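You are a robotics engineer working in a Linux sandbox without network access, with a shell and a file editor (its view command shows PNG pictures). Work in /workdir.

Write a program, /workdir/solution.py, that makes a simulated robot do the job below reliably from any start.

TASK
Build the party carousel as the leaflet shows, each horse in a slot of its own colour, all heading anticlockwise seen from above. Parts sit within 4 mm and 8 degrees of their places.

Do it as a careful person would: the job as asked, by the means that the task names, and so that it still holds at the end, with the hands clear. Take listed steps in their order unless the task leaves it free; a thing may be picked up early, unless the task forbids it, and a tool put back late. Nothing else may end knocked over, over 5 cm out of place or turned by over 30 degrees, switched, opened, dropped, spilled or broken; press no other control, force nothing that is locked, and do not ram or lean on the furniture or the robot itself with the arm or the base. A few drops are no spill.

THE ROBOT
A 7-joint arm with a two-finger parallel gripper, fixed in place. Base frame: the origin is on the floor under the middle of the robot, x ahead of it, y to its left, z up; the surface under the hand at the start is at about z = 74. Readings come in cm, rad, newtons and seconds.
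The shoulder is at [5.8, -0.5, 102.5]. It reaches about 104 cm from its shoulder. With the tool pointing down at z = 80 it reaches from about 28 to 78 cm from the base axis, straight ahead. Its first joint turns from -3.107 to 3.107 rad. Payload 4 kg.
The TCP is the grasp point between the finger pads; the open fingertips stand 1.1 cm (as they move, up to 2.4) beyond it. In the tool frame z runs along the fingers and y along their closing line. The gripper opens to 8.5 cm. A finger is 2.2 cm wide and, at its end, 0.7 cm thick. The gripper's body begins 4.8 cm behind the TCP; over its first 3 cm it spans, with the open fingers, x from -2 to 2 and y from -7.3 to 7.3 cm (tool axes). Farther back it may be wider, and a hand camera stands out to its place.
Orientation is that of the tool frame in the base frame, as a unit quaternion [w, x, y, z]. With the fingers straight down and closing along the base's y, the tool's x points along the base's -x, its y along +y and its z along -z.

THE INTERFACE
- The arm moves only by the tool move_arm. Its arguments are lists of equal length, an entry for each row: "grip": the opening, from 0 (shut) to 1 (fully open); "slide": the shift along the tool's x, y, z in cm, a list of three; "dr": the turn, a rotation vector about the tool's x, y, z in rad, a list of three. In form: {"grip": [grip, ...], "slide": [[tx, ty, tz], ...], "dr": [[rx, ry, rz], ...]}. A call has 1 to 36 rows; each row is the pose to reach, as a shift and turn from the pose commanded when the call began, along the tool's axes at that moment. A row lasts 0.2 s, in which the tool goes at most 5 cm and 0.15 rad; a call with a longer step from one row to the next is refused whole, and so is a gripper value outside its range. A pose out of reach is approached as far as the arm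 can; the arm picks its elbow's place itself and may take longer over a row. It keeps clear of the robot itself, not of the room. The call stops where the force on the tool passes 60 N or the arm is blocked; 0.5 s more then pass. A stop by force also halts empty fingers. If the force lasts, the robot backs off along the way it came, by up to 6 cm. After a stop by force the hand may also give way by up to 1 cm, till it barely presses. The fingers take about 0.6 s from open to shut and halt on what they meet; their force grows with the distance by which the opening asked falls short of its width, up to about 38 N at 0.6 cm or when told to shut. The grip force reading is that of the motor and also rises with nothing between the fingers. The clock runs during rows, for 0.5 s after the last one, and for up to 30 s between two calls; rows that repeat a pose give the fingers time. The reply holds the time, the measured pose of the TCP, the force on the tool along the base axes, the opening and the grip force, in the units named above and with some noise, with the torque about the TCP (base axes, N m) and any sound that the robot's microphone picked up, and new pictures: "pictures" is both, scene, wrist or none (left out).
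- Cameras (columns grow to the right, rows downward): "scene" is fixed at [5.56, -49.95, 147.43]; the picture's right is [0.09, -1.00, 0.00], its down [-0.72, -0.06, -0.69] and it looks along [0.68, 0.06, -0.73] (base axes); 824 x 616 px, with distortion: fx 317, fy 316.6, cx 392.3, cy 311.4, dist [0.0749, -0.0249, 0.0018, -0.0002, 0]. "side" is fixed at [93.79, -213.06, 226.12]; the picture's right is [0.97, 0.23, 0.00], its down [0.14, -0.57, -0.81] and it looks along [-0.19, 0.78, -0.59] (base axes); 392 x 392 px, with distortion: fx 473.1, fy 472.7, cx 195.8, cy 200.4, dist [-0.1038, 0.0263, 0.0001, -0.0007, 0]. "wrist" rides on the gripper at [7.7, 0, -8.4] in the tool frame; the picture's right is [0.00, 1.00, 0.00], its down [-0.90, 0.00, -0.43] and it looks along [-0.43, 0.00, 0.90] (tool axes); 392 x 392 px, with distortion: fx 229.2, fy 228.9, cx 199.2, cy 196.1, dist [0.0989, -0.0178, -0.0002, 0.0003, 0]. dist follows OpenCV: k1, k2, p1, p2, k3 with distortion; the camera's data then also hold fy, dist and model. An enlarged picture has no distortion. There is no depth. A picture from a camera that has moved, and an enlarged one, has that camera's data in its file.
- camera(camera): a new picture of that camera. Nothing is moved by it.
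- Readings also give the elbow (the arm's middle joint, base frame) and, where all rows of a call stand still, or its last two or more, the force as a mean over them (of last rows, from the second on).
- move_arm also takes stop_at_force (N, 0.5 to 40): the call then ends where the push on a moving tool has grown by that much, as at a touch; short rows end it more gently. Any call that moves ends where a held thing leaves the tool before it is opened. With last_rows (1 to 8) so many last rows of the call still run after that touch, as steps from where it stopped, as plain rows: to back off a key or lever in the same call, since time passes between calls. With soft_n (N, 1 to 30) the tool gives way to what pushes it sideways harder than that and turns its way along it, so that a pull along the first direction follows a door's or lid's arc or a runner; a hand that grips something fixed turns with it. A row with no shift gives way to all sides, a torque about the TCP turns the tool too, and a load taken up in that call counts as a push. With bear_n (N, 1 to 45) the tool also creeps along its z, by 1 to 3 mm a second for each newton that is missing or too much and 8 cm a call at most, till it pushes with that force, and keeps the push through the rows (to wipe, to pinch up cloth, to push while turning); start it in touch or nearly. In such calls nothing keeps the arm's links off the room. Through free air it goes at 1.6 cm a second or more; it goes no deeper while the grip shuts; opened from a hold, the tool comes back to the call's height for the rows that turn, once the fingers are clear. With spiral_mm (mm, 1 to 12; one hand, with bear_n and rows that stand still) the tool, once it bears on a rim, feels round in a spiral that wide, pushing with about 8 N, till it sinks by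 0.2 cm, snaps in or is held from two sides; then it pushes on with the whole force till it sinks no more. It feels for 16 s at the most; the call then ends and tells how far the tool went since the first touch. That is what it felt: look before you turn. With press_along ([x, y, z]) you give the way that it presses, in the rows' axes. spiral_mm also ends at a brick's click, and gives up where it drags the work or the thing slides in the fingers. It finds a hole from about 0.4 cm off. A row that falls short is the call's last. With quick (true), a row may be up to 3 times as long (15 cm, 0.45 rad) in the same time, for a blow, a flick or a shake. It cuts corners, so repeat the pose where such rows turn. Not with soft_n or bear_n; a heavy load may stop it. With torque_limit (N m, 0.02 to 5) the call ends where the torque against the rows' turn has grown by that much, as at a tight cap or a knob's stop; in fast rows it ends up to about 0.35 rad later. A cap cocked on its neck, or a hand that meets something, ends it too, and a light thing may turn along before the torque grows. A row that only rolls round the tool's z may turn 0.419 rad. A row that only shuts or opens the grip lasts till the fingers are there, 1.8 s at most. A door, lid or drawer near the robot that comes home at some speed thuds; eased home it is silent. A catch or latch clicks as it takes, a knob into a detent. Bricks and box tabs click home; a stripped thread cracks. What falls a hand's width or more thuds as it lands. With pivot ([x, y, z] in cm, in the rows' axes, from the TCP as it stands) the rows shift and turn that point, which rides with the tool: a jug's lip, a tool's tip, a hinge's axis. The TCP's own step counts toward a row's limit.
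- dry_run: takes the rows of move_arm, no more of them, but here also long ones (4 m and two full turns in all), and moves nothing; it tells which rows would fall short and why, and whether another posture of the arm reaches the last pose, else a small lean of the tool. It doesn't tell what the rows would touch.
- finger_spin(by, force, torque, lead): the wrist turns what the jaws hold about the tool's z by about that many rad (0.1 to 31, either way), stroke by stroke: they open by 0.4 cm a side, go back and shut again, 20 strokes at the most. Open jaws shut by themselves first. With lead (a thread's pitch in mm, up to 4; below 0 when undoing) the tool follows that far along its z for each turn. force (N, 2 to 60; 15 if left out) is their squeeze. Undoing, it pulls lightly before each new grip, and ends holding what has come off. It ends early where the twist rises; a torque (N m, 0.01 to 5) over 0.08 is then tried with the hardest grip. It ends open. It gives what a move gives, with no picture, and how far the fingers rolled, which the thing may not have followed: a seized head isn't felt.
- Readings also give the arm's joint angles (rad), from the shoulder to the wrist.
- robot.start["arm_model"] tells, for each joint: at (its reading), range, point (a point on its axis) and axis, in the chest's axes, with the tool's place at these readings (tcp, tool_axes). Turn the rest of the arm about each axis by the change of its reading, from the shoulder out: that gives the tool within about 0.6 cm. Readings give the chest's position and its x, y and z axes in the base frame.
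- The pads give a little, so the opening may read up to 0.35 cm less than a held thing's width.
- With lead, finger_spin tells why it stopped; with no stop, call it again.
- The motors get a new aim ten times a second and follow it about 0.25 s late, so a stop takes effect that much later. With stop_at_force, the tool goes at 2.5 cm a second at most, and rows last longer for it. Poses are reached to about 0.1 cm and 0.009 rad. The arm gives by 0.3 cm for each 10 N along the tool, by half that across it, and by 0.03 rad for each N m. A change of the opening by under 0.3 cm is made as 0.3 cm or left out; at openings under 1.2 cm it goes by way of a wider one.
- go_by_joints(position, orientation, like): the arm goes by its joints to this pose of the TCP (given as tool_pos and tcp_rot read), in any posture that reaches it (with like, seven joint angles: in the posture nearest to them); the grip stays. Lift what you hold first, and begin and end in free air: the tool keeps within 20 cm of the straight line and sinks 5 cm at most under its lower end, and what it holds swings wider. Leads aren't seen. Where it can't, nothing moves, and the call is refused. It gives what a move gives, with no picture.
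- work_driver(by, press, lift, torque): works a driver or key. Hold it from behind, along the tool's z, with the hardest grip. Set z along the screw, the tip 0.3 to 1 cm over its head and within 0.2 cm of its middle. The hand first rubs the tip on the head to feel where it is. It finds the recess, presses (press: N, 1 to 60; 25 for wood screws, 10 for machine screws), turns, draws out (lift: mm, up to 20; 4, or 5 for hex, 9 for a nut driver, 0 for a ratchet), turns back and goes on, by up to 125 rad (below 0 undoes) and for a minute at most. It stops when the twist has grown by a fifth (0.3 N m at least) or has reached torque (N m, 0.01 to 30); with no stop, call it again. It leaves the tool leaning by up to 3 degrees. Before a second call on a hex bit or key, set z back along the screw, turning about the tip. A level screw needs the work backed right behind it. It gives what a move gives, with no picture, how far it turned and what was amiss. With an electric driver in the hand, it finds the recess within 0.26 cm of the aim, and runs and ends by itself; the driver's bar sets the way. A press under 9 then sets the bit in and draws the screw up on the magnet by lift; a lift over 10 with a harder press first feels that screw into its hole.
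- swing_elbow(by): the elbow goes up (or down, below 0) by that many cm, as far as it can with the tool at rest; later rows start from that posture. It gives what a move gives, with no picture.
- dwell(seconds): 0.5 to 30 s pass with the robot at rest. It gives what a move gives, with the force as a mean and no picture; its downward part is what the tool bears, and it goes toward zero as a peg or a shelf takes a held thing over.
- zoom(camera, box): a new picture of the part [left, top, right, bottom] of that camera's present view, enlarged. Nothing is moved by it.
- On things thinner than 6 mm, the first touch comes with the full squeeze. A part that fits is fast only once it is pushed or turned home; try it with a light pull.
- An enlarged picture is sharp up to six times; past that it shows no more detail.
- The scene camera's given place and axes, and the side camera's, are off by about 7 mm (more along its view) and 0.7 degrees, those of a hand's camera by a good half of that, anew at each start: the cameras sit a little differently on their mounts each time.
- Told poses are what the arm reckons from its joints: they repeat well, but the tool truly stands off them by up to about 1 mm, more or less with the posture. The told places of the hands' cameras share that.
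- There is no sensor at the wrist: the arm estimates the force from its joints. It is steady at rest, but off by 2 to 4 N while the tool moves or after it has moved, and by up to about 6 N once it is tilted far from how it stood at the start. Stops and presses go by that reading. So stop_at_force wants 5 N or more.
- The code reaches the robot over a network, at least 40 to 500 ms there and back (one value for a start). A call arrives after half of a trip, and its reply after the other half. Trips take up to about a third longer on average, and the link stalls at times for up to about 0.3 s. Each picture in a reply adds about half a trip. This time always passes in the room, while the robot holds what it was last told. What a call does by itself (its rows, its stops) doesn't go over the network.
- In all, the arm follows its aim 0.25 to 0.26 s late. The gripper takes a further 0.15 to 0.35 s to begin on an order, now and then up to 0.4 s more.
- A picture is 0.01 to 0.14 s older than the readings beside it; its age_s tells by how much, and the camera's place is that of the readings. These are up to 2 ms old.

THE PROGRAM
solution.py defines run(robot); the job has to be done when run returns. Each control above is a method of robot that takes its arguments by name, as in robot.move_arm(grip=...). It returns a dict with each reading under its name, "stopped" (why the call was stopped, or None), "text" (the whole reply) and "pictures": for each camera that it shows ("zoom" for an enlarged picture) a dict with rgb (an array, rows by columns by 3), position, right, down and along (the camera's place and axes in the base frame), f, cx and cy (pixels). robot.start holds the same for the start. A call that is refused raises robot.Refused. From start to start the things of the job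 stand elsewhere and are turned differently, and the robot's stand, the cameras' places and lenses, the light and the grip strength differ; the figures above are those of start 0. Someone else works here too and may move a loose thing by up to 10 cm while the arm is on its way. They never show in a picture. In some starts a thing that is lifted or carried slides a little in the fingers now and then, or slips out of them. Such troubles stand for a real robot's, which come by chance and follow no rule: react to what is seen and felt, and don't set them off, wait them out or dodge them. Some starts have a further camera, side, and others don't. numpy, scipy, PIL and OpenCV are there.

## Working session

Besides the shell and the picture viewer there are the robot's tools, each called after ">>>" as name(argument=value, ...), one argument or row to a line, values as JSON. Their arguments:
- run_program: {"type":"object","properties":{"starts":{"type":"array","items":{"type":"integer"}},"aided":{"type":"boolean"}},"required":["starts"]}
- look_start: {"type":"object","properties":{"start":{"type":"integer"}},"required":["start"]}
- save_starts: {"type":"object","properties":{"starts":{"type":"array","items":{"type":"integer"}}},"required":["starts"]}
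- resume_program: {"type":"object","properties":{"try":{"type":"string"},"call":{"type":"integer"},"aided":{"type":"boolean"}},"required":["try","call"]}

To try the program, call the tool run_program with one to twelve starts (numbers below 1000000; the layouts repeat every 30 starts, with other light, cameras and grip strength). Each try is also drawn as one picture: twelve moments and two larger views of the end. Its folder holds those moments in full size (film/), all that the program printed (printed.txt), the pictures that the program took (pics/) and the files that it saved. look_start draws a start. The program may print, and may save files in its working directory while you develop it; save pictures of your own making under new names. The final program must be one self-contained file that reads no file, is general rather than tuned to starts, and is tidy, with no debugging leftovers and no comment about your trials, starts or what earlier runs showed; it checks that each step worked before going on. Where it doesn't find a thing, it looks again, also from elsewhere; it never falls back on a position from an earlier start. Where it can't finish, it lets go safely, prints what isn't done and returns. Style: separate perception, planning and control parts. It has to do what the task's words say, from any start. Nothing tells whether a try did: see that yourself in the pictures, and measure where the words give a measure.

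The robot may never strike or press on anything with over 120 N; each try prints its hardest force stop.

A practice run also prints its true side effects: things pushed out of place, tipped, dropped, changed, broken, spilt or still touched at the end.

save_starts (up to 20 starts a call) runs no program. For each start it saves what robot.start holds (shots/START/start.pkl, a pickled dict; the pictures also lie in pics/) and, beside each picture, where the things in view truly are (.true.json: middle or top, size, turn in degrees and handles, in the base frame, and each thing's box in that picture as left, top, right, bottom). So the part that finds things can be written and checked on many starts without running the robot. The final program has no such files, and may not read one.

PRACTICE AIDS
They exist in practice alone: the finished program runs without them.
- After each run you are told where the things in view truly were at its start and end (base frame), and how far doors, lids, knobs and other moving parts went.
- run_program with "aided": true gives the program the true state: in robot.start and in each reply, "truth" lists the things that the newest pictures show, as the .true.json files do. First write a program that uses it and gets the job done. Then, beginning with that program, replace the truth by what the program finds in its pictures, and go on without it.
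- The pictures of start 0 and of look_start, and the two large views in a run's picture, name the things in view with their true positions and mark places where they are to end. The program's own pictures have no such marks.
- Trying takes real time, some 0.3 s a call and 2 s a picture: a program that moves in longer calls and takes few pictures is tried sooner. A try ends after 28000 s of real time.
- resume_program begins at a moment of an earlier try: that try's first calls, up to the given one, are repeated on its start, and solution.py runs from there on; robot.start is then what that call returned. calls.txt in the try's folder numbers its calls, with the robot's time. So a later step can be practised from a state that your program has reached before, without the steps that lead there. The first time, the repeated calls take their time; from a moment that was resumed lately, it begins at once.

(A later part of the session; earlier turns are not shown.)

```bash
cd /workdir; cat dev/p6_planner.py dev/p7_control.py
```

```text
# =============================================================================
# Planning: grasps, places and routes clear of all that is known
# =============================================================================

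BACK_OFF = 7.0    # how far behind a grasp, along the fingers, the hand stops to look
HOVER = 2.5       # how far above the mouth of its seat a part stops to be looked at
ROOMY = 2.5       # a clearance that needs no improving
SPREADS = {1.8: 0.0, 1.1: 0.6, 0.6: 1.5}    # by how much the fingers open beyond a part, and the cost of it
NO_LOAD = np.zeros((0, 4))

# tool: the tool's pose in the part's frame. opening: that of the fingers as they come and go.
Grasp = namedtuple("Grasp", "tool hold opening cost")


class Goal:
    """Where a part is to go: onto a support and that deep into it, or else onto the table.

    options: its possible poses in the support's frame, each with how much less it is liked.
    rough: whether it is only to be got out of an awkward place, by any pinch.
    """

    def __init__(self, options, support=None, depth=0.0, rough=False):
        self.options, self.support, self.depth, self.rough = options, support, depth, rough

    def place(self, option):
        return option if self.support is None else self.support.pose @ option


def backed_off(pose, distance=BACK_OFF):
    return pose @ frame((0, 0, -distance))


def tilt_of(tool):
    return np.pi - lean_of(tool)


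@functools.cache
def pad_settings(hold, lowest, tilt, least):
    """Tool poses at a tilt with the pads on a hold and their lowest corner at a height, the firmest first."""
    rotation = upright_tool(0) @ turn([0, tilt, 0])
    face = np.array([(x, 0, z) for x in np.linspace(-0.5, 0.5, 5) * hold.breadth
                     for z in np.linspace(hold.low, hold.high, 25)])
    settings = []
    for side in np.linspace(-2.4, 2.4, 49):
        tip = np.array([side, 0, lowest + 1.1 * abs(np.sin(tilt))])
        x, _, z = ((face - tip) @ rotation).T
        inside = np.clip(np.minimum(1.1 - np.abs(x), np.minimum(-z, 3.6 + z)), 0, 0.8)
        firmness = np.sqrt(inside / 0.8).mean() * (hold.high - hold.low) * (1 - 0.01 * abs(side))
        if firmness > least:
            settings.append((firmness, backed_off(frame(tip, rotation), fingertip(hold.width))))
    return sorted(settings, key=lambda setting: -setting[0])


def grasps(kind, pose, upright_after):
    """The ways to take a part as it rests, the best first."""
    lying = lean_of(pose) > 0.5
    options = []
    for hold in kind.holds:
        closings, heights, tilts = hold.closings, [hold.low], np.arange(-8, 9) * np.pi / 24
        least = 0.3 if closings is None else 0.09 if lying else 0.15
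        if lying:
            level = np.arctan2(pose[2, 1], pose[2, 0]) + QUARTER
            closings = closings or [level + half + lean for half in (0, np.pi) for lean in (0, -0.2, 0.2, -0.4, 0.4)]
            heights = np.arange(hold.low - (0 if upright_after and not hold.breadth else 1.0), hold.high - 0.7, 0.5)
            tilts = np.arange(-13, 14) * np.pi / (24 if upright_after else 18)
        for closing, tilt in itertools.product(closings or np.arange(24) * np.pi / 12, tilts):
            about = frame(yaw=closing - QUARTER)
            attitude = pose @ about @ frame(rotation=upright_tool(0) @ turn([0, tilt, 0]))
            if abs(attitude[2, 1]) > 0.72 or tilt_of(attitude) > 1.1:
                continue
            cost = (hold.cost + tilt_of(attitude) + (abs(tilt) if upright_after else tilt_of(attitude))
                    + 2 * abs(attitude[2, 1]))
            tips = oblong(1.1, hold.width / 2 + 1, fingertip(hold.width))
            for lowest in heights:
                for firmness, tool in pad_settings(hold, lowest, tilt, least):
                    if apply(pose @ about @ tool, tips)[:, 2].min() > TABLE_TOP + 0.12:
                        weakness = min(0.5 / firmness, 1.3 + 0.1 / firmness)
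                        options += [Grasp(about @ tool, hold, hold.width + spread, cost + extra + weakness)
                                    for spread, extra in SPREADS.items()]
                        break
    return sorted(options, key=lambda grasp: grasp.cost)


def pinches(kind, pose):
    """The ways to get some hold of a part, however it rests, the best first."""
    options = []
    for pinch, side, levelling in itertools.product(kind.pinches, (1, -1), (0, 0.3)):
        line, middle = side * pose[:3, :3] @ pinch.line, apply(pose, pinch.middle)
        askew = np.clip(np.arcsin(0.999 * line[2]), -levelling, levelling)
        closing = turn(unit(np.cross(UP, line)) * askew) @ line
        if abs(closing[2]) > 0.85 or (levelling and abs(askew) < 0.02):
            continue
        down = unit(closing * closing[2] - UP)
        for swing, slide in itertools.product(np.arange(-4, 5) / 4, (0, -0.6, 0.6)):
            along = turn(closing * swing) @ down
            touch = (frame(middle, np.c_[np.cross(closing, along), closing, along])
                     @ frame((slide, 0, abs(line @ along) * pinch.width / 2 - fingertip(pinch.width))))
            tips = apply(touch, oblong(1.1, pinch.width / 2 + 1, fingertip(pinch.width)))
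            most = (tips[:, 2].min() - TABLE_TOP - 0.12) / -along[2]
            for depth in np.unique(np.minimum([0.15, 0.5, 1.0], most)) if most > 0.03 and along[2] < -0.45 else ():
                cost = tilt_of(touch) + abs(closing[2]) + abs(askew) + 0.3 / (depth + 0.1) + 0.5 * abs(slide)
                options += [Grasp(inverse(pose) @ backed_off(touch, -depth), pinch, pinch.width + spread, cost + extra)
                            for spread, extra in SPREADS.items() if pinch.width + spread <= WIDEST]
    return sorted(options, key=lambda grasp: grasp.cost)


def own_cost(kind, grasp):
    """What speaks against a grasp because the hand comes near the rest of the part."""
    skin = apply(inverse(grasp.tool), kind.skin)
    jutting = skin[(np.abs(skin[:, 1]) > grasp.hold.width / 2 + 0.06) | (skin[:, 2] < -2.5)]
    balls = np.concatenate([moved_beads(frame((0, 0, -back)), hand_beads(grasp.opening)) for back in (0, 1.5, 3)]
                           + [hand_beads(grasp.hold.width)])
    clearance = Obstacles([jutting]).clearance(balls)
    return np.inf if clearance < 0.1 else 0.1 / (clearance + 0.2) * (kind is FLAG)


def seat_goal(kind, support, *seats):
    """The goal of a part in any of some seats. Canopy and flag are best turned as the leaflet draws them."""
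    options = []
    for seat in seats:
        turns, dislike = seat.turns or 24, 0.0
        if kind.turns and not seat.turns:
            drawn, dislike = max(kind.turns, 2), 3.0
            offset = yaw_of(support.root.pose) - yaw_of(support.pose)
            options += [(seat.pose @ frame(yaw=offset + k * 2 * np.pi / drawn), 0.0) for k in range(drawn)]
        options += [(seat.pose @ frame(yaw=k * 2 * np.pi / turns), dislike) for k in range(turns)]
    return Goal(options, support, seats[0].depth)


def on_table(places):
    """A list with the goal of a part at any of some places, if there are any."""
    return [Goal([(place, 0.0) for place in places])] if places else []


class Obstacles:
    """The surfaces of some things, for asking how far balls stay from them."""

    def __init__(self, points):
        self.tree = cKDTree(np.concatenate([*points, [[0, 0, -1e3]]]), balanced_tree=False, compact_nodes=False)

    def clearance(self, balls):
        least = ROOMY
        for group, bound in ((balls[balls[:, 3] <= 1], 1), (balls[balls[:, 3] > 1], 5.5)):
            distances = self.tree.query(group[:, :3], distance_upper_bound=bound + ROOMY)[0]
            least = (distances - group[:, 3]).min(initial=least)
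        return least


class Planner:
    """Chooses grasps and routes among the things that are known, leaving out the one being handled."""

    def __init__(self, kinematics, tabletop, handled=None):
        self.kinematics, self.tabletop = kinematics, tabletop
        self.things = [thing for thing in tabletop.things if thing is not handled]
        self.obstacles = Obstacles([thing.skin for thing in self.things])
        self.neighbours = functools.cache(
            lambda support: Obstacles([thing.skin for thing in self.things if thing is not support]))
        corners = tabletop.edge.points[tabletop.edge.vertices]
        self.fence = ConvexHull(np.concatenate([corners, (circle(25, 0, 8) + kinematics.shoulder)[:, :2]]))

    def headroom(self, balls):
        """How far balls stay above the table, and off the walls that may stand round it."""
        return (np.minimum(balls[:, 2] - TABLE_TOP, 6 - beyond(self.fence, balls)) - balls[:, 3]).min()

    def room(self, poses, opening, load=NO_LOAD):
        """The least clearance of the robot and its load at some tool poses."""
        balls = np.concatenate([part for pose in poses
                                for part in (self.kinematics.links(pose, opening), moved_beads(pose, load))])
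        return min(self.obstacles.clearance(balls), self.headroom(balls))

    def hand_cost(self, tool, grasp, support, lift, allowance, leeway=0.0):
        """What speaks against having the hand here, coming and going both along its fingers and upward.

        With leeway, the hand may stop that much short, and the joints may go a little past their bounds.
        """
        tool = shifted(tool, UP * leeway)
        poses = [tool, backed_off(tool, 3), backed_off(tool), *[shifted(tool, UP * lift * k / 3) for k in (1, 2, 3)]]
        slack = min(self.kinematics.slack(pose) for pose in (poses[0], poses[2], poses[5])) + leeway / 4
        cost = 3 * max(0.3 - slack, 0)
        if slack < 0 or cost >= allowance or self.obstacles.clearance(moved_beads(tool, hand_beads(grasp.opening))) < 0.12:
            return np.inf
        balls = np.concatenate([self.kinematics.links(pose, grasp.opening) for pose in poses]
                               + [moved_beads(tool, hand_beads(grasp.hold.width))])
        if self.headroom(balls) < 0.08 or self.obstacles.clearance(balls) < 0.12:
            return np.inf
        return cost + 0.3 / (self.neighbours(support).clearance(balls) + 0.1) - 0.3 / (ROOMY + 0.1)

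    def roll_cost(self, start, end):
        return 0.04 * abs(self.kinematics.stance(start)[3] - self.kinematics.stance(end)[3])

    def choose_place(self, grasp, start, goal, allowance=np.inf, leeway=0.0):
        """The best of a goal's options for a held part, with its cost; or None."""
        best, tools = None, [goal.place(option) @ grasp.tool for option, _ in goal.options]
        costs = [dislike + self.roll_cost(start, tool) for tool, (_, dislike) in zip(tools, goal.options)]
        for k in np.argsort(costs):
            if costs[k] >= allowance:
                break
            cost = costs[k] + self.hand_cost(tools[k], grasp, goal.support, goal.depth + HOVER,
                                             allowance - costs[k], leeway)
            if cost < allowance:
                best, allowance = (goal.options[k][0], cost), cost - 0.05
        return best

    def choose_grasp(self, thing, start, goal):
        """The best grasp that serves to take a thing and to bring it to its goal, or None."""
        best, allowance = None, 9.0
        upright = lean_of(goal.options[0][0]) < 0.5
        for grasp in pinches(thing.kind, thing.pose) if goal.rough else grasps(thing.kind, thing.pose, upright):
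            if grasp.cost >= allowance:
                break
            tool = thing.pose @ grasp.tool
            cost = grasp.cost + self.roll_cost(start, tool) + sum(gap(tool, other)[1] < 0.6 for other in thing.shunned)
            cost += self.hand_cost(tool, grasp, thing.support, 4, allowance - cost)
            cost += own_cost(thing.kind, grasp) if cost < allowance else 0
            place = self.choose_place(grasp, tool, goal, allowance - cost) if cost < allowance else None
            if place:
                best, allowance = grasp, cost + place[1] - 0.03
        return best

    def parking(self, thing, pose):
        """Poses on free stretches of the table, in easy reach, in which a thing rests as it does in a pose."""
        spots = self.tabletop.spots(2, thing.kind.mesh.radius + 3)
        distances = np.linalg.norm((spots - self.kinematics.shoulder)[:, :2], axis=1)
        room = cKDTree(np.concatenate([other.skin[:, :2] for other in self.things])).query(spots[:, :2])[0]
        room -= thing.kind.mesh.radius
        costs = (np.maximum(0.2 * np.abs(distances - 52), distances - 60) - np.minimum(room, 9)
                 + 0.05 * np.linalg.norm(spots - thing.middle, axis=1))
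        costs[(room < 1.5) | (distances > 70) | (distances < 33)] = np.inf
        rest = max(thing.kind.rests, key=lambda rest: rest[2, :3] @ pose[2, :3])
        places = []
        while len(places) < 24 and np.isfinite(costs).any():
            spot = spots[costs.argmin()]
            places += [frame(spot, yaw=k * np.pi / 4) @ rest for k in range(8)]
            costs[np.linalg.norm(spots - spot, axis=1) < 12] = np.inf
        return places

    def stabling(self, thing):
        """A list with the goal of a horse in the rack, if there is a stall for it."""
        for rack in self.tabletop.of_kind(RACK) if thing.kind in HORSES.values() else ():
            free = [stall for stall in STALLS
                    if all(gap(other.pose, rack.pose @ stall.pose)[0] > 1 for other in self.things)]
            if free:
                return [seat_goal(thing.kind, rack, *free)]
        return []

    def detours(self, thing, start, goal):
        """Goals from which a part that can't go straight to its own could be taken there, the best first."""
        stalls = [] if thing.support else self.stabling(thing)
        standing = on_table(self.parking(thing, np.eye(4))) if lean_of(thing.pose) > 0.5 else []
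        places = self.parking(thing, thing.pose)
        yield from stalls
        for onward in (goal, *stalls, *standing):
            if onward in standing:
                yield onward
            for first in range(0, len(places), 8):
                yield from on_table([place for place in places[first:first + 8]
                                     if self.choose_grasp(Thing(thing.kind, place), start, onward)])
        yield from self.dump(thing)

    def dump(self, thing):
        """A list with the goal of a part that is only to be let go just above some free stretch of the table."""
        places, options = self.parking(thing, thing.pose), []
        for k, place in enumerate(places):
            unturned = frame(rotation=turn(UP * k * np.pi / 4) @ thing.pose[:3, :3])
            foot = apply(unturned, thing.kind.mesh.centre) * [1, 1, 0] + UP * apply(unturned, thing.kind.skin)[:, 2].min()
            spot = apply(place, thing.kind.mesh.centre) * [1, 1, 0] + UP * TABLE_TOP
            options += [(shifted(place, UP), 0.0), (shifted(unturned, spot - foot + UP), 1.5)]
        return [Goal(options, rough=True)] if options else []

    def refuges(self, thing, pose):
        """Goals at which a held part, taken from a pose, can be got rid of."""
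        return self.stabling(thing) + on_table(self.parking(thing, pose))

    def showings(self, grasp, start, view):
        """Tool poses over the table that turn a held part's underside to a fixed camera, the best first."""
        eye, options = view.pose[:3, 3], []
        for bearing, distance, height in itertools.product(np.arange(-1.2, 1.3, 0.3), (36, 46, 56, 66), (18, 26, 34)):
            foot = self.kinematics.shoulder * [1, 1, 0] + turn(UP * bearing) @ [distance, 0, TABLE_TOP + height]
            if beyond(self.fence, foot[None])[0] > -6 or not view.shows(view.project(foot), 40):
                continue
            sight = unit(eye - foot)
            for slant, side in itertools.product((0.5, 0.8), (-0.6, 0, 0.6)):
                down = turn(UP * side) @ turn(unit(np.cross(UP, sight)) * slant) @ sight
                across = unit(np.cross(UP, down))
                for roll in np.arange(12) * np.pi / 6:
                    tool = frame(foot, np.c_[across, np.cross(across, down), -down] @ turn(UP * roll)) @ grasp.tool
                    slack = self.kinematics.slack(tool)
                    if slack > 0.06:
                        options.append((tilt_of(tool) + 1.5 * np.arccos(down @ sight) + 0.01 * gap(start, tool)[0]
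                                        + 0.02 * np.linalg.norm(eye - foot) + 0.2 / slack, tool))
        chosen = []
        for _, tool in sorted(options, key=lambda option: option[0]):
            if all(gap(tool, other)[0] > 7 for other in chosen) and self.room([tool], grasp.opening) >= ROOMY:
                chosen.append(tool)
                yield tool

    def route(self, start, end, opening, load=NO_LOAD, floor=TABLE_TOP):
        """Legs from one tool pose to another: up, across and down, as low as is safe. None if there is no way."""
        kinematics = self.kinematics

        def room(poses):
            return self.room(poses, opening, load)

        def passable(poses):
            angles = np.array([kinematics.posture(pose) for pose in poses])
            return (min(map(kinematics.slack, poses[1:])) > min(kinematics.slack(start), 0) - 0.1
                    and np.abs(np.diff(angles[:, [4, 6]], axis=0)).max() < 0.9)

        rising, sinking = room([start]), room([end])
        direct = kinematics.sweep(start, end)
        if len(direct) < 4 and room(direct) > min(rising, sinking) - 0.2 and passable(direct):
            return [direct]
        heights = np.arange(max(start[2, 3], end[2, 3], floor), TABLE_TOP + 55, 3)
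        for leaning, height in itertools.product((0.0, 0.5), heights):
            first, last = (kinematics.within_reach(shifted(pose, UP * (height - pose[2, 3])), leaning)
                           for pose in (start, end))
            up, across, down = (kinematics.sweep(*ends) for ends in ((start, first), (first, last), (last, end)))
            if not passable(across):
                across = kinematics.swing(first, last)
            if (all(map(passable, (up, across, down))) and room(across) > ROOMY - 0.1
                    and room(up) > min(rising, 0.5 * rising, 1) - 0.1
                    and room(down) > min(sinking, 0.5 * sinking, 1) - 0.1):
                return [leg for leg in (up, across, down) if max(gap(leg[0], leg[-1])) > 0.005] or [direct]
        return None


# =============================================================================
# Control
# =============================================================================

class Setback(Exception):
    """A step went wrong in a way that another attempt may put right."""


class Impasse(Exception):
    """A step can't be done, however often it is tried."""


class Arm:
    """Moves the tool and the fingers, and keeps the latest readings."""

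    def __init__(self, robot):
        self.robot = robot
        self.reading = robot.start
        self.kinematics = Kinematics(robot.start)
        self.aim = self.pose
        self.grip = WIDEST

    @property
    def pose(self):
        return frame(self.reading["tool_pos"], Rotation.from_quat(np.roll(self.reading["tcp_rot"], -1)).as_matrix())

    @property
    def opening(self):
        return float(np.clip(self.reading["opening"], 0, WIDEST))

    @property
    def force(self):
        return np.array(self.reading.get("mean force", self.reading["force"]))

    def links(self):
        return self.kinematics.links(self.pose, self.opening, np.array(self.reading["elbow"]))

    def run_rows(self, poses, **options):
        """Goes through one pose a row. Tells whether it got to the end."""
        for first in range(0, len(poses), 36):
            batch = poses[first:first + 36]
            steps = [inverse(self.aim) @ pose for pose in batch]
            self.reading = self.robot.move_arm(grip=[self.grip / WIDEST] * len(steps),
                                               slide=[step[:3, 3].tolist() for step in steps],
                                               dr=[turn_vector(step[:3, :3]).tolist() for step in steps], **options)
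            distance, angle = gap(self.pose, batch[-1])
            if self.reading["stopped"] or distance > 0.9 or angle > 0.06:
                self.aim = self.pose
                return False
            self.aim = batch[-1]
        return True

    def travel(self, legs, step=4.0):
        """Follows the legs of a route, each a list of poses, and comes to rest."""
        rows = [row for leg in legs for row in paced(leg, step)]
        if not self.run_rows(rows + rows[-1:]):
            raise Setback("the arm did not get where it was sent")

    def move(self, pose, step=2.5):
        self.travel([[self.aim, pose]], step)

    def biased(self, pose):
        """What to aim at for a pose nearby, given how far the tool stands off its present aim."""
        return shifted(pose, self.aim[:3, 3] - self.pose[:3, 3])

    def steer(self, pose, tolerance, point=(0, 0, 0)):
        """Moves to a pose nearby and takes out, bit by bit, what error is left at a point of the tool frame."""
        aim = self.biased(pose)
        for _ in range(5):
            error = apply(pose, point) - apply(self.pose, point)
            if np.linalg.norm(error * [1, 1, 0.5]) < tolerance and gap(self.pose, pose)[1] < 0.015:
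                break
            self.move(aim, 1.5)
            aim = shifted(self.aim, 0.6 * np.clip(apply(pose, point) - apply(self.pose, point), -0.5, 0.5))

    def lift_elbow(self):
        if self.reading["elbow"][2] < self.kinematics.elbow(self.pose)[2] - 1.5:
            self.reading = self.robot.swing_elbow(by=30)

    def feel(self, pose, step, force):
        """Moves straight to a pose unless it meets a push. Tells whether it got there."""
        return self.run_rows(paced([self.aim, pose], step) + [pose] * 2, stop_at_force=force)

        self.grip = float(np.clip(opening, 0, WIDEST))
        self.run_rows([self.aim] * 3)

    def settle_posture(self, pose):
        """Goes to a pose by the joints, with the elbow up."""
        quaternion = np.roll(Rotation.from_matrix(pose[:3, :3]).as_quat(), 1)
        self.reading = self.robot.go_by_joints(position=pose[:3, 3].tolist(), orientation=quaternion.tolist(),
                                               like=self.kinematics.posture(pose).tolist())
        self.aim = self.pose


class Cameras:
    """Takes pictures and turns them into views."""

    def __init__(self, robot, arm):
        self.robot, self.arm = robot, arm
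        self.mounts = {"scene": Mount([0.7, 0.7, 1.1, 0.013, 0.013, 0.013]),
                       "wrist": Mount([0.4, 0.4, 0.6, 0.008, 0.008, 0.008])}
        self.first = {name: self.view(name, robot.start["pictures"][name]) for name in self.mounts}
        self.first_tool = arm.pose

    def view(self, name, picture):
        return View(picture, self.mounts[name], self.arm.links())

    def shoot(self, name):
        return self.view(name, self.robot.camera(camera=name)["pictures"][name])

    def close_up(self, name, point, radius):
        """A list with the enlarged view of a ball; empty where the camera doesn't face it."""
        lens = self.first[name]
        if name == "wrist":
            point = apply(self.first_tool @ inverse(self.arm.pose), point)
        pixel = lens.project(point)
        if not lens.shows(pixel, 0):
            return []
        half = np.clip(radius / lens.pixel_size(point) * lens.size / lens.size.min(), lens.size / 14, lens.size / 2 - 1)
        middle = np.clip(pixel, half, lens.size - half)
        box = [int(edge) for edge in (*(middle - half), *(middle + half))]
        return [self.view(name, self.robot.zoom(camera=name, box=box)["pictures"]["zoom"])]
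```

```bash
cd /workdir; cat dev/p8_scout.py
```

```text
# =============================================================================
# The job: looking round
# =============================================================================

LOOKOUT_HEIGHT = TABLE_TOP + 36
ROLLS = (0.6, 2.2, 3.8, 5.4)    # turns of the hand that show a place from four sides


class Scout:
    """Carries the hand's camera about, finds the things and keeps their poses up to date."""

    def __init__(self, arm, cameras, tabletop):
        self.arm, self.cameras, self.tabletop = arm, cameras, tabletop
        self.kinematics = arm.kinematics

    def lookout(self, point, roll, height=LOOKOUT_HEIGHT, aside=0.0):
        """A tool pose above a point, or that far to the camera's side of it."""
        tool = upright_tool(self.kinematics.bearing(point) + roll)
        return self.kinematics.within_reach(frame((point[0], point[1], height), tool) @ frame((aside, 0, 0)))

    def go(self, pose):
        """Takes the empty hand to a pose, over the top of any part that may have been moved into its way."""
        legs = Planner(self.kinematics, self.tabletop).route(self.arm.aim, pose, self.arm.grip, floor=TABLE_TOP + 19)
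        if legs is None:
            raise Setback("no clear way for the hand")
        self.arm.travel(legs)

    def peek(self, point, roll, height=LOOKOUT_HEIGHT, aside=0.0):
        """A list with a view from a lookout, or from as much higher as there is room; empty if there is no way there."""
        self.arm.grip = WIDEST
        planner = Planner(self.kinematics, self.tabletop)
        for level in np.arange(height, LOOKOUT_HEIGHT + 10, 4):
            pose = self.lookout(point, roll, level, aside)
            if planner.room([pose], WIDEST) >= ROOMY:
                with contextlib.suppress(Setback):
                    self.go(pose)
                    return [self.cameras.shoot("wrist")]
                break
        return []

    def find_base(self):
        """Finds the base, if need be from several places, and brings the hand above it."""
        self.arm.move(shifted(self.arm.aim, UP * max(LOOKOUT_HEIGHT - self.arm.aim[2, 3], 0.5)))
        base = self.tabletop.begin_with_base(list(self.cameras.first.values()))
        for bearing in (0, -0.6, 0.6):
            if base is None:
                self.arm.settle_posture(self.lookout(turn(UP * bearing) @ [42, 0, 0], 0.6))
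                base = self.tabletop.begin_with_base([self.cameras.shoot("wrist"), self.cameras.shoot("scene")])
        if base is None:
            raise Setback("the base is nowhere to be seen")
        self.arm.settle_posture(self.lookout(base.middle, 0.6))
        return base

    def survey(self):
        """Finds all things, and works out from them how the cameras truly sit."""
        tabletop, wrist, scene = self.tabletop, self.cameras.mounts["wrist"], self.cameras.mounts["scene"]
        centre = self.find_base().middle
        above = []
        for roll in ROLLS:
            self.arm.travel([self.kinematics.sweep(self.arm.aim, self.lookout(centre, roll))])
            above.append(self.cameras.shoot("wrist"))
        aside = [self.cameras.shoot("scene")]
        base = tabletop.begin_with_base(above[::-1])
        if base is None:
            raise Setback("the base is not where it seemed to be")
        wrist.balance(above, base.pose)
        scene.balance(aside, base.pose)
        base.pose = refined(above, BASE, base.pose, [], 1.0, 0.05, [wrist]).pose
        tabletop.trace_edge(above + aside)
        tabletop.seek(above, [DECK, RACK, CANOPY, HOLDER], 0.45)
        self.align_wrist(above, tabletop.things)
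        self.align_scene(aside, (3, 2, 1, 0.5, 0.3))
        tabletop.take_stock(above + aside)
        self.search(STOCK, lookouts=4)
        close = []
        for roll, tilt in ((4.7, 0.35), (3.1, 0), (1.2, -0.35)):
            tool = upright_tool(self.kinematics.bearing(base.middle) + roll) @ turn([0, tilt, 0])
            pose = backed_off(frame(base.middle, tool), 12)
            if Planner(self.kinematics, tabletop).room([pose], WIDEST) < 2 or self.kinematics.slack(pose) < 0:
                pose = self.lookout(base.middle, roll, TABLE_TOP + 21)
            self.go(pose)
            close.append(self.cameras.shoot("wrist"))
        if not self.follow(base, close[-1:]):
            self.align_wrist(above + close, [base])
        self.review(aside[0])

    def align_wrist(self, views, things):
        guesses = [seated_guess(thing, 2) for thing in things]
        fit(views, guesses, self.tabletop.bodies(things), mounts=[self.cameras.mounts["wrist"]])
        for thing, guess in zip(things, guesses):
            self.tabletop.relocate(thing, guess.pose)

    def align_scene(self, views, reaches):
        guesses = [Guess(*thing.body, []) for thing in self.tabletop.things]
        fit(views, guesses, [], reaches, [self.cameras.mounts["scene"]])

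    def search(self, kinds, near=None, lookouts=10):
        """Looks from one place after another till nothing of these kinds is lacking."""
        if near is None:
            spots = self.tabletop.spots(22, 4)
            middle = self.tabletop.things[0].middle
            places = [(spot, roll) for spot, roll in zip(spots, itertools.cycle((0.6, 5.6)))]
            places.sort(key=lambda place: abs(np.linalg.norm(place[0] - middle) - 30))
        else:
            places = [(near, roll, TABLE_TOP + 27) for roll in ROLLS]
        views = []
        for place in places[:lookouts]:
            if not self.tabletop.lacking(kinds):
                return
            views = views[-3:] + self.peek(*place)
            self.tabletop.trace_edge(views[-1:])
            self.tabletop.take_stock(views + [self.cameras.shoot("scene")])

    def look_round(self, point, height):
        """Slanting views of a point from four sides, and the scene camera's enlarged and whole views."""
        rolls = sorted(ROLLS, reverse=bool(self.kinematics.stance(self.arm.aim)[3] > np.pi))
        views = [view for roll in rolls for view in self.peek(point, roll, point[2] + height, 8)]
        return views + self.cameras.close_up("scene", point, 0.7 * height) + [self.cameras.shoot("scene")]

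    def track_down(self, part):
        """Looks for a part that may rest anyhow: round one place after another, then closely where it seems to be."""
        tabletop, below = self.tabletop, np.array([*part.middle[:2], TABLE_TOP])
        for place in (below, *sorted(tabletop.spots(28, 4), key=lambda spot: np.linalg.norm(spot - below))):
            views = self.look_round(place, 27)
            if place is below:
                self.review(views[-1], views[:-1])
                self.review_jars(views)
            sure, pose = likeliest(views, tabletop, part.kind, place)
            NOTE("lead", part, sure, pose)
            if sure > 0.22:
                middle = apply(pose, part.kind.mesh.centre)
                views = self.look_round(middle, 16)
                sure, pose = likeliest(views, tabletop, part.kind, middle, [pose])
                NOTE("stray", part, sure, pose)
                if sure > 0.33:
                    tabletop.things.append(Thing(part.kind, grounded(part.kind, pose, views[0]), handled=True))
                    return

    def find(self, thing):
        """Looks for what is no longer where it was: first near there, then all over the table."""
        if not thing.handled:
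            self.search([thing.kind], thing.middle)
            self.search([thing.kind])
        if thing.handled or (thing.kind.holds and self.tabletop.lacking([thing.kind])):
            self.track_down(thing)
        NOTE("found", thing, *[other.pose for other in self.tabletop.of_kind(thing.kind)])

    def find_lost(self):
        while self.tabletop.lost:
            thing = self.tabletop.lost[-1]
            self.find(thing)
            self.tabletop.lost.remove(thing)

    def follow(self, root, views):
        """Refits a thing that bears others, wherever nearby it now stands. Tells whether it had been moved."""
        whole, others = self.tabletop.whole(root), self.tabletop.bodies(self.tabletop.borne_by(root))
        guess = refined(views, whole.kind, root.pose, others, 0.3, 0.04)
        if guess.agreement < 0.35 and guess.count > 60:
            spots = grid(root.pose[:2, 3] - 13, root.pose[:2, 3] + 13, 0.6).reshape(-1, 3)
            for _, pose in likely_poses(views, whole.kind, np.eye(4), spots, [], 4):
                rival = refined(views, whole.kind, pose, others, 0.8, 0.2)
                guess = rival if rival.agreement > max(guess.agreement + 0.1, 0.3) else guess
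        moved = gap(guess.pose, root.pose)[0] > 0.4
        NOTE("follow", root, guess, root.pose, guess.pose)
        if guess.agreement > 0.25:
            self.tabletop.relocate(root, guess.pose)
        return moved

    def review(self, scene, views=()):
        """Checks in a scene view that all still stands where it stood. Tells whether anything had moved."""
        tabletop, moved = self.tabletop, False
        for thing in [thing for thing in tabletop.things if thing.support is None]:
            guess = refined([scene], thing.kind, thing.pose, tabletop.bodies([thing]), 0.4, 0.05)
            if guess.count < max(25, 0.6 * thing.extent):
                continue
            if guess.agreement > 0.4 * thing.clarity and gap(guess.pose, thing.pose)[0] < 1.5:
                thing.clarity, thing.extent = max(thing.clarity, guess.agreement), max(thing.extent, guess.count)
            elif thing.kind in (BASE, LEAFLET):
                moved |= self.follow(thing, [scene, *views])
            elif thing.clarity > 0.4:
                NOTE("gone", thing, guess, thing.clarity)
                tabletop.forget(thing)
                moved = True
        if moved:
            tabletop.take_stock([scene, *views])
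        return moved

    def review_jars(self, views):
        """Checks that no jar has been knocked out of its ring."""
        for jar in [jar for jar in self.tabletop.of_kind(JAR) if jar.support]:
            guess = refined(best_views(views, jar.middle, 4), JAR, jar.pose, self.tabletop.bodies([jar]), 0.15, 0)
            NOTE("jar", jar, guess)
            if guess.count > 200 and guess.agreement < 0.15:
                self.tabletop.forget(jar)

    def inspect(self, thing, views):
        """Refits a part that the hand is about to take. Tells whether it is there."""
        others = [other for other in self.tabletop.things if other is not thing]
        bodies = [other.body for other in others]
        poses = [thing.pose]
        if thing.kind.turns == 1 and lean_of(thing.pose) < 0.3:
            turns = 2 if thing.support else 12
            poses = [thing.pose @ frame(yaw=k * 2 * np.pi / turns) for k in range(turns)]
        guess = max((refined(views, thing.kind, pose, bodies, 0.5, 0.15) for pose in poses),
                    key=lambda guess: guess.agreement)
        NOTE("inspect", thing, guess)
        if guess.agreement < 0.35:
            return False
        thing.pose = grounded(thing.kind, guess.pose, views[0])
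        return True

    def still_there(self, part):
        """Has a last look at a part just before the fingers go round it."""
        view = self.cameras.shoot("wrist")
        guess = refined([view], part.kind, part.pose, self.tabletop.bodies([part]), 0.2, 0.05)
        NOTE("last", part, guess)
        if guess.agreement < 0.3 or gap(guess.pose, part.pose)[0] > 0.5:
            return False
        part.pose = grounded(part.kind, guess.pose, view)
        return True

    def confirm(self, part):
        """Has a close look at a part before the hand, and at the whole table."""
        views = [self.cameras.shoot("wrist")]
        if not self.inspect(part, views):
            self.tabletop.forget(part.support if part.support and part.support.kind is RACK else part)
        scene = self.cameras.shoot("scene")
        self.review(scene, views)
        if part not in self.tabletop.things:
            self.tabletop.take_stock(views + [scene])
            raise Setback(f"the {part.kind.name} was not where it had been")

    def fit_placed(self, part, support):
        """Fits a part that was let go, and what bears it. Gives the part's guess and where it ought to be."""
        tabletop, root = self.tabletop, support.root
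        _, *aside = views = [self.cameras.shoot("wrist"), *self.cameras.close_up("scene", part.middle, 11)]
        freedoms = spreads((0.2, 0.2, 0.15), 0.03, 0.06 if part.kind.turns else 0)
        guess, under = Guess(*part.body, freedoms, part.pose[:3, 3]), seated_guess(tabletop.whole(root))
        fit(views, [guess, under], tabletop.bodies([part, *tabletop.borne_by(root)]),
            mounts=[view.loosen(0.3) for view in aside], count=400)
        NOTE("seated", part, guess, under, (inverse(under.pose @ inverse(root.pose) @ part.pose) @ guess.pose))
        return guess, under.pose

    def check_placed(self, part, support):
        """Looks whether a part that was let go sits where it was put, if need be from several sides."""
        for roll in (None, 0.8, 3.1, 5.4):
            if roll is not None:
                self.go(self.lookout(part.middle, roll, part.middle[2] + 14))
            if support is None:
                if self.inspect(part, [self.cameras.shoot("wrist")]):
                    return True
                break
            guess, root_pose = self.fit_placed(part, support)
            place = root_pose @ inverse(support.root.pose) @ part.pose
            distance, angle = gap(guess.pose, place)
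            if guess.agreement > 0.25 and guess.count > 40 and distance < 0.35 and angle < 0.12:
                self.tabletop.relocate(support.root, root_pose)
                upright = place @ frame(yaw=yaw_of(inverse(place) @ guess.pose))
                part.pose, part.support = guess.pose if part.kind in HORSES.values() else upright, support
                return True
        self.tabletop.forget(part)
        return False
```

```bash
cd /workdir; cat dev/p9_job.py
```

```text
# =============================================================================
# The job: taking parts and seating them
# =============================================================================

GOES = 12    # attempts at one step

# Where to try a part that meets the rim of its seat: shifts along x and y, and a turn.
FEELERS = [(0, 0, 0), (0, 0, 0), (0.13, 0, 0.05), (-0.13, 0, -0.05), (0, 0.13, 0.1), (0, -0.13, -0.1)]


def centred(hold, grasp):
    """A part's pose in the tool frame once the pads have drawn it into line with the planned grasp."""
    planned = inverse(grasp.tool)
    swing = turn_vector(hold[:3, :3] @ planned[:3, :3].T)[1]
    pinch = np.array([0, 0, fingertip(grasp.hold.width) - 0.8])
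    shift = (apply(hold @ grasp.tool, pinch) - pinch) * [1, 0, 1]
    return nudged(planned, np.array([*shift, 0, swing, 0]), pinch)


def overlap(grasp):
    """How far a part could slide along its axis before its hold leaves the pads."""
    tips = apply(grasp.tool, oblong(1.1, 0, fingertip(grasp.hold.width)))
    return min(grasp.hold.high - tips[:, 2].min() - 0.1, 2.3)


class Builder:
    """Takes one part after another and puts it into its seat."""

    def __init__(self, robot):
        self.arm = Arm(robot)
        self.kinematics = self.arm.kinematics
        self.cameras = Cameras(robot, self.arm)
        self.tabletop = Tabletop()
        self.scout = Scout(self.arm, self.cameras, self.tabletop)
        self.held = self.grasp = self.first_grasp = self.origin = None
        self.fitted = {}

    def planner(self, handled):
        return Planner(self.kinematics, self.tabletop, handled)

    def loose(self, kind):
        """The parts of a kind that are not on the carousel yet, those nearest to the shoulder first."""
        parts = [thing for thing in self.tabletop.of_kind(kind) if thing.root.kind is not BASE]
        return sorted(parts, key=lambda thing: np.linalg.norm(thing.middle - self.kinematics.shoulder))

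    def approach(self, part, goal):
        """Brings the open hand before a part and has a close look. Gives the grasp to take it by, or None."""
        grasp = None
        for looks in range(4):
            grasp = self.planner(part).choose_grasp(part, self.arm.aim, goal)
            if grasp is None:
                break
            before = backed_off(part.pose @ grasp.tool)
            self.arm.grip = grasp.opening
            if looks and close(self.arm.aim, before):
                break
            self.scout.go(before)
            self.arm.lift_elbow()
            self.scout.confirm(part)
        return grasp

    def take(self, part, grasp):
        """Closes the fingers on a part that the hand stands before, and lifts it clear."""
        tool, width = part.pose @ grasp.tool, grasp.hold.width
        tolerance = 0.06 * (grasp.opening - width)
        self.arm.steer(backed_off(tool, 4.5), 2 * tolerance)
        if not self.scout.still_there(part):
            self.arm.move(backed_off(self.arm.aim, 3))
            raise Setback(f"the {part.kind.name} has moved")
        tool = part.pose @ grasp.tool
        part.shunned.append(tool)
        part.handled = True
        if not self.arm.feel(self.arm.biased(tool), 0.5, 8):
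            self.arm.move(backed_off(self.arm.aim))
            raise Setback(f"the fingers met something beside the {part.kind.name}")
        self.arm.steer(tool, tolerance)
        hold = inverse(self.arm.pose) @ part.pose
        self.arm.set_grip(0)
        NOTE("grip", part, self.arm.opening, part.pose, tool)
        self.held, self.grasp, self.origin = part, grasp._replace(tool=inverse(centred(hold, grasp))), part.pose
        self.first_grasp = self.grasp
        if isinstance(grasp.hold, Pinch) and self.arm.opening > max(0.5 * width, 0.45):
            self.grasp = self.grasp._replace(hold=grasp.hold._replace(width=self.arm.opening))
        elif not width - 0.35 < self.arm.opening < width + 0.25:
            self.let_go()
            raise Setback(f"the fingers did not close properly on the {part.kind.name}")
        lift = 2.0 if part.support is None else 3.0
        part.support, part.clarity, part.extent, part.shunned = None, 0.0, 0, []
        self.arm.feel(shifted(self.arm.aim, UP * lift), 0.5, 20)
        self.check_hold()

    def fetch(self, kind, goal):
        """Gets a part of a kind into the hand, so held that it can go to its goal; one that was begun with first."""
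        for handled in (True, False):
            parts = [part for part in self.loose(kind) if part.handled == handled]
            for part in parts:
                grasp = self.approach(part, goal)
                if grasp:
                    return self.take(part, grasp)
            for part in parts:
                for detour in self.planner(part).detours(part, self.arm.aim, goal):
                    grasp = self.approach(part, detour)
                    if grasp:
                        NOTE("detour", part, detour.rough, detour.support and detour.support.kind.name, grasp.hold.width, tilt_of(part.pose @ grasp.tool))
                        self.take(part, grasp)
                        self.shift(detour) if detour.rough else self.deliver(detour)
                        raise Setback(f"the {kind.name} first had to be put where it can be taken")
        for part in self.loose(kind):
            part.handled = True
            self.tabletop.forget(part)
        raise Setback(f"no {kind.name} can be taken")

    def let_go(self):
        self.arm.set_grip(self.grasp.opening)
        self.held = None
        self.arm.move(backed_off(self.arm.aim), 1.5)

    def check_hold(self):
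        """Notes where the held part is now, or that it has left the fingers."""
        part = self.held
        part.pose = self.arm.pose @ inverse(self.grasp.tool)
        if self.arm.opening < self.grasp.hold.width - 0.4:
            NOTE("dropped", part, part.pose, self.arm.opening)
            self.held = None
            self.tabletop.forget(part)
            raise Setback(f"the {part.kind.name} slipped out of the fingers")

    def carry(self, pose):
        """Brings the held part to a pose."""
        skin = apply(inverse(self.grasp.tool), self.held.kind.skin)
        load = np.c_[skin, np.full(len(skin), 0.2)][::len(skin) // 300 + 1]
        legs = self.planner(self.held).route(self.arm.aim, pose @ self.grasp.tool, self.grasp.hold.width, load)
        if legs is None:
            raise Setback(f"no clear way for the {self.held.kind.name}")
        try:
            self.arm.travel(legs, 3.0)
        finally:
            self.check_hold()

    def measure(self, support):
        """Fits the held part and what it is to go on to views that show both."""
        tabletop, part, tool = self.tabletop, self.held, self.arm.pose
        self.check_hold()
        wrist, *aside = views = [self.cameras.shoot("wrist"), *self.cameras.close_up("scene", part.pose[:3, 3], 11)]
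        mounts = [view.loosen(0.3) for view in aside]
        if support and part.kind in (DECK, CANOPY):
            support = support.support
        members, fits = tabletop.borne_by(support) if support else [], []
        for swings in ((0,), (-0.48, -0.32, -0.16, -0.08, 0.08, 0.16, 0.32, 0.48)):
            pose = slipped_pose(wrist, part.kind, part.pose, tool, overlap(self.grasp), swings, tabletop.bodies([part]))
            guesses = [held_guess(part.kind, pose, tool, self.grasp.hold.closings is None)]
            guesses += [seated_guess(tabletop.whole(support))] if support else []
            fit(views, guesses, tabletop.bodies([part, *members]), (0.35, 0.2, 0.1, 0.05), mounts, 400)
            fits.append((guesses[0].agreement - 0.08 * len(fits), guesses))
            if guesses[0].agreement > 0.42:
                break
        held, *under = max(fits, key=lambda one: one[0])[1]
        NOTE("measure", part, held, *under, (held.pose - part.pose)[:3, 3], gap(held.pose, part.pose)[1] * 57.3)
        if held.agreement < 0.25:
            raise Setback(f"the {part.kind.name} could not be made out in the hand")
        self.grasp, part.pose = self.grasp._replace(tool=inverse(held.pose) @ tool), held.pose
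        for guess in under:
            if guess.agreement > 0.25:
                tabletop.relocate(support, guess.pose)
            elif guess.count > 60:
                self.scout.follow(support.root, [wrist, self.cameras.shoot("scene")])

    def find_hole(self):
        """Shows the post's underside to the scene camera and notes how its square hole is turned."""
        showings = self.planner(self.held).showings(self.grasp, self.arm.aim, self.cameras.first["scene"])
        for tool in itertools.islice(showings, 4):
            self.carry(tool @ inverse(self.grasp.tool))
            for view in self.cameras.close_up("scene", self.held.pose[:3, 3], 5):
                guess = held_guess(POST, self.held.pose, self.arm.pose, True)
                fit([view], [guess], [], (1.5, 0.8, 0.4, 0.2, 0.1, 0.05), [view.loosen(0.6)])
                angle, plainness = hole_turn(view, guess.pose)
                NOTE("hole", self.held, guess, angle * 57.3, plainness)
                if guess.agreement > 0.3 and plainness > 0.4:
                    self.grasp = self.grasp._replace(tool=frame(yaw=-angle) @ self.grasp.tool)
                    return
        raise Setback("the hole under the post could not be made out")

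    def hover(self, goal):
        """Brings the held part over its goal and sees how it lies in the fingers. Gives the option to put it at."""
        part = self.held
        for looks in range(4):
            choice = self.planner(part).choose_place(self.grasp, self.arm.aim, goal, leeway=0.4)
            if choice is None:
                break
            over = shifted(goal.place(choice[0]), UP * (goal.depth + HOVER))
            if looks and close(part.pose, over):
                return choice[0]
            self.carry(over)
            self.arm.lift_elbow()
            self.measure(goal.support)
        raise Setback(f"no room for the hand where the {part.kind.name} is to go")

    def lower(self, goal, option):
        """Lines the held part up and lowers it home, feeling for the way in where it meets a rim."""
        part = self.held
        for x, y, yaw in FEELERS:
            self.arm.steer(shifted(goal.place(option), UP * (goal.depth + 0.5)) @ self.grasp.tool, 0.15)
            self.measure(goal.support)
            place = goal.place(option) @ frame((x, y, 0), yaw=yaw * (part.kind is POST))
            over = shifted(place, UP * (goal.depth + 0.25))
            self.arm.steer(over @ self.grasp.tool, 0.04, inverse(self.grasp.tool)[:3, 3])
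            NOTE("before", part, place, self.arm.pose @ inverse(self.grasp.tool))
            slid = (self.arm.pose @ (inverse(self.first_grasp.tool) - inverse(self.grasp.tool)))[2, 3]
            self.arm.feel(shifted(self.arm.aim, -UP * (goal.depth + 0.4 + max(slid, 0))), 0.2, 8)
            self.check_hold()
            NOTE("after", part, place, part.pose)
            if part.pose[2, 3] - place[2, 3] < np.clip(0.4 * goal.depth, 0.35, 0.55):
                return
            self.arm.move(shifted(self.arm.aim, UP * (over[2, 3] + 0.35 - part.pose[2, 3])), 0.5)
        raise Setback(f"the {part.kind.name} does not go home")

    def deliver(self, goal):
        """Puts the held part at a goal, lets go and checks how it sits. Gives the part."""
        part, option = self.held, self.hover(goal)
        self.lower(goal, option)
        part.pose = goal.place(option)
        self.let_go()
        if not self.scout.check_placed(part, goal.support):
            raise Setback(f"the {part.kind.name} does not sit properly")
        return part

    def set_down(self):
        """Lowers the held part onto whatever lies below it, and lets go."""
        part, fingers = self.held, moved_beads(self.arm.pose, hand_beads(self.grasp.hold.width))
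        lowest = min(part.skin[:, 2].min() + 0.5, (fingers[:, 2] - fingers[:, 3]).min() - 0.15)
        self.arm.feel(shifted(self.arm.aim, UP * (TABLE_TOP - lowest)), 0.5, 6)
        self.check_hold()
        self.let_go()
        self.tabletop.forget(part)

    def shift(self, goal):
        """Brings a part that is only pinched to a free stretch of the table, and leaves it to rest as it will."""
        choice = self.planner(self.held).choose_place(self.grasp, self.arm.aim, goal, leeway=0.4)
        if choice:
            self.carry(shifted(choice[0], UP * HOVER))
        self.set_down()

    def put_aside(self):
        """Gets rid of the held part: at a safe place, or failing that on whatever lies below it."""
        planner = self.planner(self.held)
        goals = [] if isinstance(self.grasp.hold, Pinch) else planner.refuges(self.held, self.origin)
        for goal in goals + planner.dump(self.held):
            with contextlib.suppress(Setback):
                self.shift(goal) if goal.rough else self.deliver(goal)
            if self.held is None:
                return
        with contextlib.suppress(Setback):
            self.set_down()

    def persist(self, step):
        """Has several goes at a step, if need be, with the hand free at the start of each."""
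        for _ in range(GOES):
            try:
                return step()
            except (Setback, self.arm.robot.Refused) as setback:
                print(f"Setback: {setback}.")
                if self.held:
                    self.put_aside()
        raise Impasse("too many setbacks in one step")

    def open_steps(self):
        return [step for step in range(len(STEPS)) if self.fitted.get(step) not in self.tabletop.things]

    def advance(self):
        """Does the first of the leaflet's steps that is still open."""
        self.scout.find_lost()
        step = self.open_steps()[0]
        kind, support, seat = STEPS[step]
        goal = seat_goal(kind, self.tabletop.of_kind(support)[0], seat)
        if not self.loose(kind):
            self.scout.find(Thing(kind, goal.support.pose))
        if not self.loose(kind):
            raise Impasse(f"no {kind.name} is to be found")
        for part in self.loose(kind):
            if any(alike(kind, part.pose, goal.place(option), 0.3, 0.12) for option, _ in goal.options):
                part.support, self.fitted[step] = goal.support, part
                NOTE("adopted", part)
                return
        self.fetch(kind, goal)
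        if kind is POST:
            self.find_hole()
        self.fitted[step] = self.deliver(goal)

    def withdraw(self):
        """Takes the hand up and away from the carousel."""
        above = shifted(self.arm.aim, UP * max(LOOKOUT_HEIGHT - self.arm.aim[2, 3], 3))
        self.arm.feel(self.kinematics.within_reach(above, 0.5), 1.5, 15)

    def build(self):
        """Goes through the leaflet. Gives the steps that are not done."""
        try:
            self.persist(self.scout.survey)
            NOTE("stock", None, *[kind.name for kind in self.tabletop.lacking()])
            while self.open_steps():
                self.persist(self.advance)
        except (Impasse, self.arm.robot.Refused) as reason:
            print(f"Giving up: {reason}.")
        with contextlib.suppress(self.arm.robot.Refused):
            self.withdraw()
        return [STEPS[step] for step in self.open_steps()]


def run(robot):
    undone = Builder(robot).build()
    if undone:
        print("Not done:", ", ".join(f"{kind.name} on the {support.name}" for kind, support, _ in undone) + ".")
    else:
        print("The carousel is built.")
```

```bash
cd /workdir; cat solution.py; cat tmp/harness.py tmp/inject.py tmp/replay.py tmp/lib.py tmp/ed.py; ls; ls -d tries/* 2>/dev/null | tail -20
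```

```text
import sys; sys.path.insert(0,'/workdir/tmp')
import harness, inject
def run(robot): harness.go(robot, inject.dropping({'horse':0.5},7))
"""dev harness: logs calls, prints notes"""
import sys,pickle,time,traceback; sys.path.insert(0,'/workdir/tmp')
import lib
from lib import *
np.set_printoptions(precision=2,suppress=True,linewidth=200)
class Proxy:
    def __init__(s,robot,logf):
        s._r=robot; s.start=robot.start; s.Refused=robot.Refused; s._f=logf; s.n=0; s.last=robot.start; s.truth={}
        pickle.dump(('start',{},robot.start),logf)
    def __getattr__(s,name):
        def call(**kw):
            r=getattr(s._r,name)(**kw); s.n+=1
            pickle.dump((name,kw,r),s._f); s._f.flush()
            if 'tool_pos' in r: s.last=r
            if r.get('stopped'): note('STOP',None,str(r['stopped'])[:90],np.array(r['force']))
            return r
        return call
ROBOT=None; OUT=None
def fmt(x):
    if isinstance(x,Guess): return '<%.2f n%d %s>'%(x.agreement,x.count,(x.amounts@x.freedoms*[1,1,1,57.3,57.3,57.3]).round(2) if len(x.amounts) else '')
    if isinstance(x,np.ndarray) and x.shape==(4,4): return '%s%s'%(x[:3,3].round(2),(turn_vector(x[:3,:3])*57.3).round(1))
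    if isinstance(x,(float,np.floating)): return '%.2f'%x
    return str(x)
def note(tag,thing,*a):
    OUT.write(' '.join(['#%d t%.0f c%.0f'%(ROBOT.n,ROBOT.last['t'],time.process_time()),tag,thing.kind.name if thing else '']+[fmt(x) for x in a])+'\n'); OUT.flush()
lib.NOTE=note
def go(robot,main=None):
    global ROBOT,OUT
    OUT=open('notes.txt','w'); ROBOT=Proxy(robot,open('log.pkl','wb'))
    lib.print=lambda *a:(note('PRINT',None,*a),print(*a))
    try: (main or lib.run)(ROBOT)
    except Exception: note('EXC',None,traceback.format_exc()); print(traceback.format_exc()[-700:])
def dump_state(B,tag):
    from replay import snap
    S=snap(B); S['handled']=[t.handled for t in B.tabletop.things]; S['fitted']={k:(B.tabletop.things.index(t) if t in B.tabletop.things else None) for k,t in B.fitted.items()}
    pickle.dump(S,open('state_%d_%s.pkl'%(S['n'],tag),'wb'))
_advance=Builder.advance
def advance(B):
    try: return _advance(B)
    except Setback: dump_state(B,'setback'); raise
Builder.advance=advance
"""practice only: makes a carried part fall, to exercise the recovery"""
import harness,lib,os,time
from lib import *
rng=np.random.default_rng([os.getpid(),int(time.time()*1e3)%100000])
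ARMED=[None]
def install(proxy_cls=harness.Proxy):
    def move_arm(s,**kw):
        raw=s.__getattr__('move_arm'); n=len(kw['grip'])
        if ARMED[0] is None or n<6: return raw(**kw)
        k=int(np.clip(ARMED[0]*n,2,n-4)); ARMED[0]=None
        w=s.last['opening']; m=min(k+4,n)
        kw=dict(grip=[0.0]*k+[min((w+0.7)/8.5,1)]*(m-k),slide=kw['slide'][:m],dr=kw['dr'][:m])
        raw(**kw); z=[[0,0,0]]*3
        r=dict(raw(grip=[0.0]*3,slide=z,dr=z)); r['stopped']='the held thing left the tool'
        harness.note('INJECT',None,k,n); return r
    proxy_cls.move_arm=move_arm
def dropping(chance,stop_after=None,span=(0.1,0.7)):
    """chance: kind name fragment -> probability of one drop in its step"""
    def main(robot):
        install(); tried=set(); hover=Builder.hover
        def armed(B,goal):
            step=B.open_steps()[0]
            if step not in tried:
                tried.add(step)
                if rng.random()<max([p for n,p in chance.items() if n in B.held.kind.name],default=0): ARMED[0]=rng.uniform(*span)
            try: return hover(B,goal)
            finally: ARMED[0]=None
        Builder.hover=armed
        if stop_after: del STEPS[stop_after:]
        lib.run(robot)
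    return main
"""replays a log with the code as it is; dumps the state before each measure"""
from rl import *
import lib,copy,os
KN={k.name:k for k in STOCK}
class End(BaseException): pass
class Replay:
    class Refused(Exception): pass
    def __init__(s,L): s.L=L; s.start=L[0][2]; s.n=0
    def __getattr__(s,name):
        def call(**kw):
            s.n+=1
            if s.n>=len(s.L) or s.L[s.n][0]!=name: raise End('%d %s'%(s.n,name))
            return s.L[s.n][2]
        return call
def snap(B):
    W=B.tabletop; ix=lambda t:None if t is None or t not in W.things else W.things.index(t)
    return dict(things=[(t.kind.name,t.pose.copy(),ix(t.support)) for t in W.things],edge=W.edge.points[W.edge.vertices],held=ix(B.held),
      grasp=B.grasp and (B.grasp.tool.copy(),tuple(B.grasp.hold),B.grasp.opening),origin=B.origin,aim=B.arm.aim.copy(),grip=B.arm.grip,n=B.arm.robot.n,
      mounts={k:(m.twist.copy(),m.white) for k,m in B.cameras.mounts.items()})
def restore(L,S):
    R=Replay(L); B=Builder(R); R.n=S['n']; W=B.tabletop
    W.things=[Thing(KN[n],p) for n,p,_ in S['things']]
    for t,(_,_,i) in zip(W.things,S['things']): t.support=None if i is None else W.things[i]
    W.edge=ConvexHull(S['edge']); B.held=None if S['held'] is None else W.things[S['held']]
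    if S['grasp']: B.grasp=Grasp(S['grasp'][0],Hold(*S['grasp'][1]),S['grasp'][2],0)
    B.origin=S['origin']; B.arm.aim=S['aim']; B.arm.grip=S['grip']; B.arm.reading=[l[2] for l in L[:R.n+1] if 'tool_pos' in l[2]][-1]
    for k,(t,w) in S['mounts'].items(): B.cameras.mounts[k].twist[:]=t; B.cameras.mounts[k].white=w
    return B
if __name__=='__main__':
  lib.NOTE=lambda *a:0; lib.print=lambda *a:0; m0=Builder.measure; t0=Builder.take
  for run in sys.argv[1:]:
    L=readlog(run); D=[]
    def measure(s,support,slack,*a):
        D.append(dict(snap(s),what='measure',support=None if support is None else s.tabletop.things.index(support),slack=slack)); return m0(s,support,slack,*a)
    Builder.measure=measure
    try: lib.run(Replay(L))
    except (End,Setback) as e: print(run,'ended',e)
    pickle.dump(D,open('/workdir/tmp/states_%s.pkl'%run,'wb')); print(run,len(D),flush=True)
import glob as _g
for _f in sorted(_g.glob('/workdir/dev/p*.py')): exec(compile(open(_f).read(),_f,'exec'))
def edit(p,*pairs):
    p='/workdir/dev/'+p; s=open(p).read()
    for a,b in pairs:
        if isinstance(a,tuple):
            i=s.index(a[0]); j=s.index(a[1],i) if a[1] else len(s); s=s[:i]+b+s[j:]
        else:
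            assert s.count(a)==1,(p,a,s.count(a)); s=s.replace(a,b)
    open(p,'w').write(s)
dev
pics
runs
shots
solution.py
start0
tmp
```

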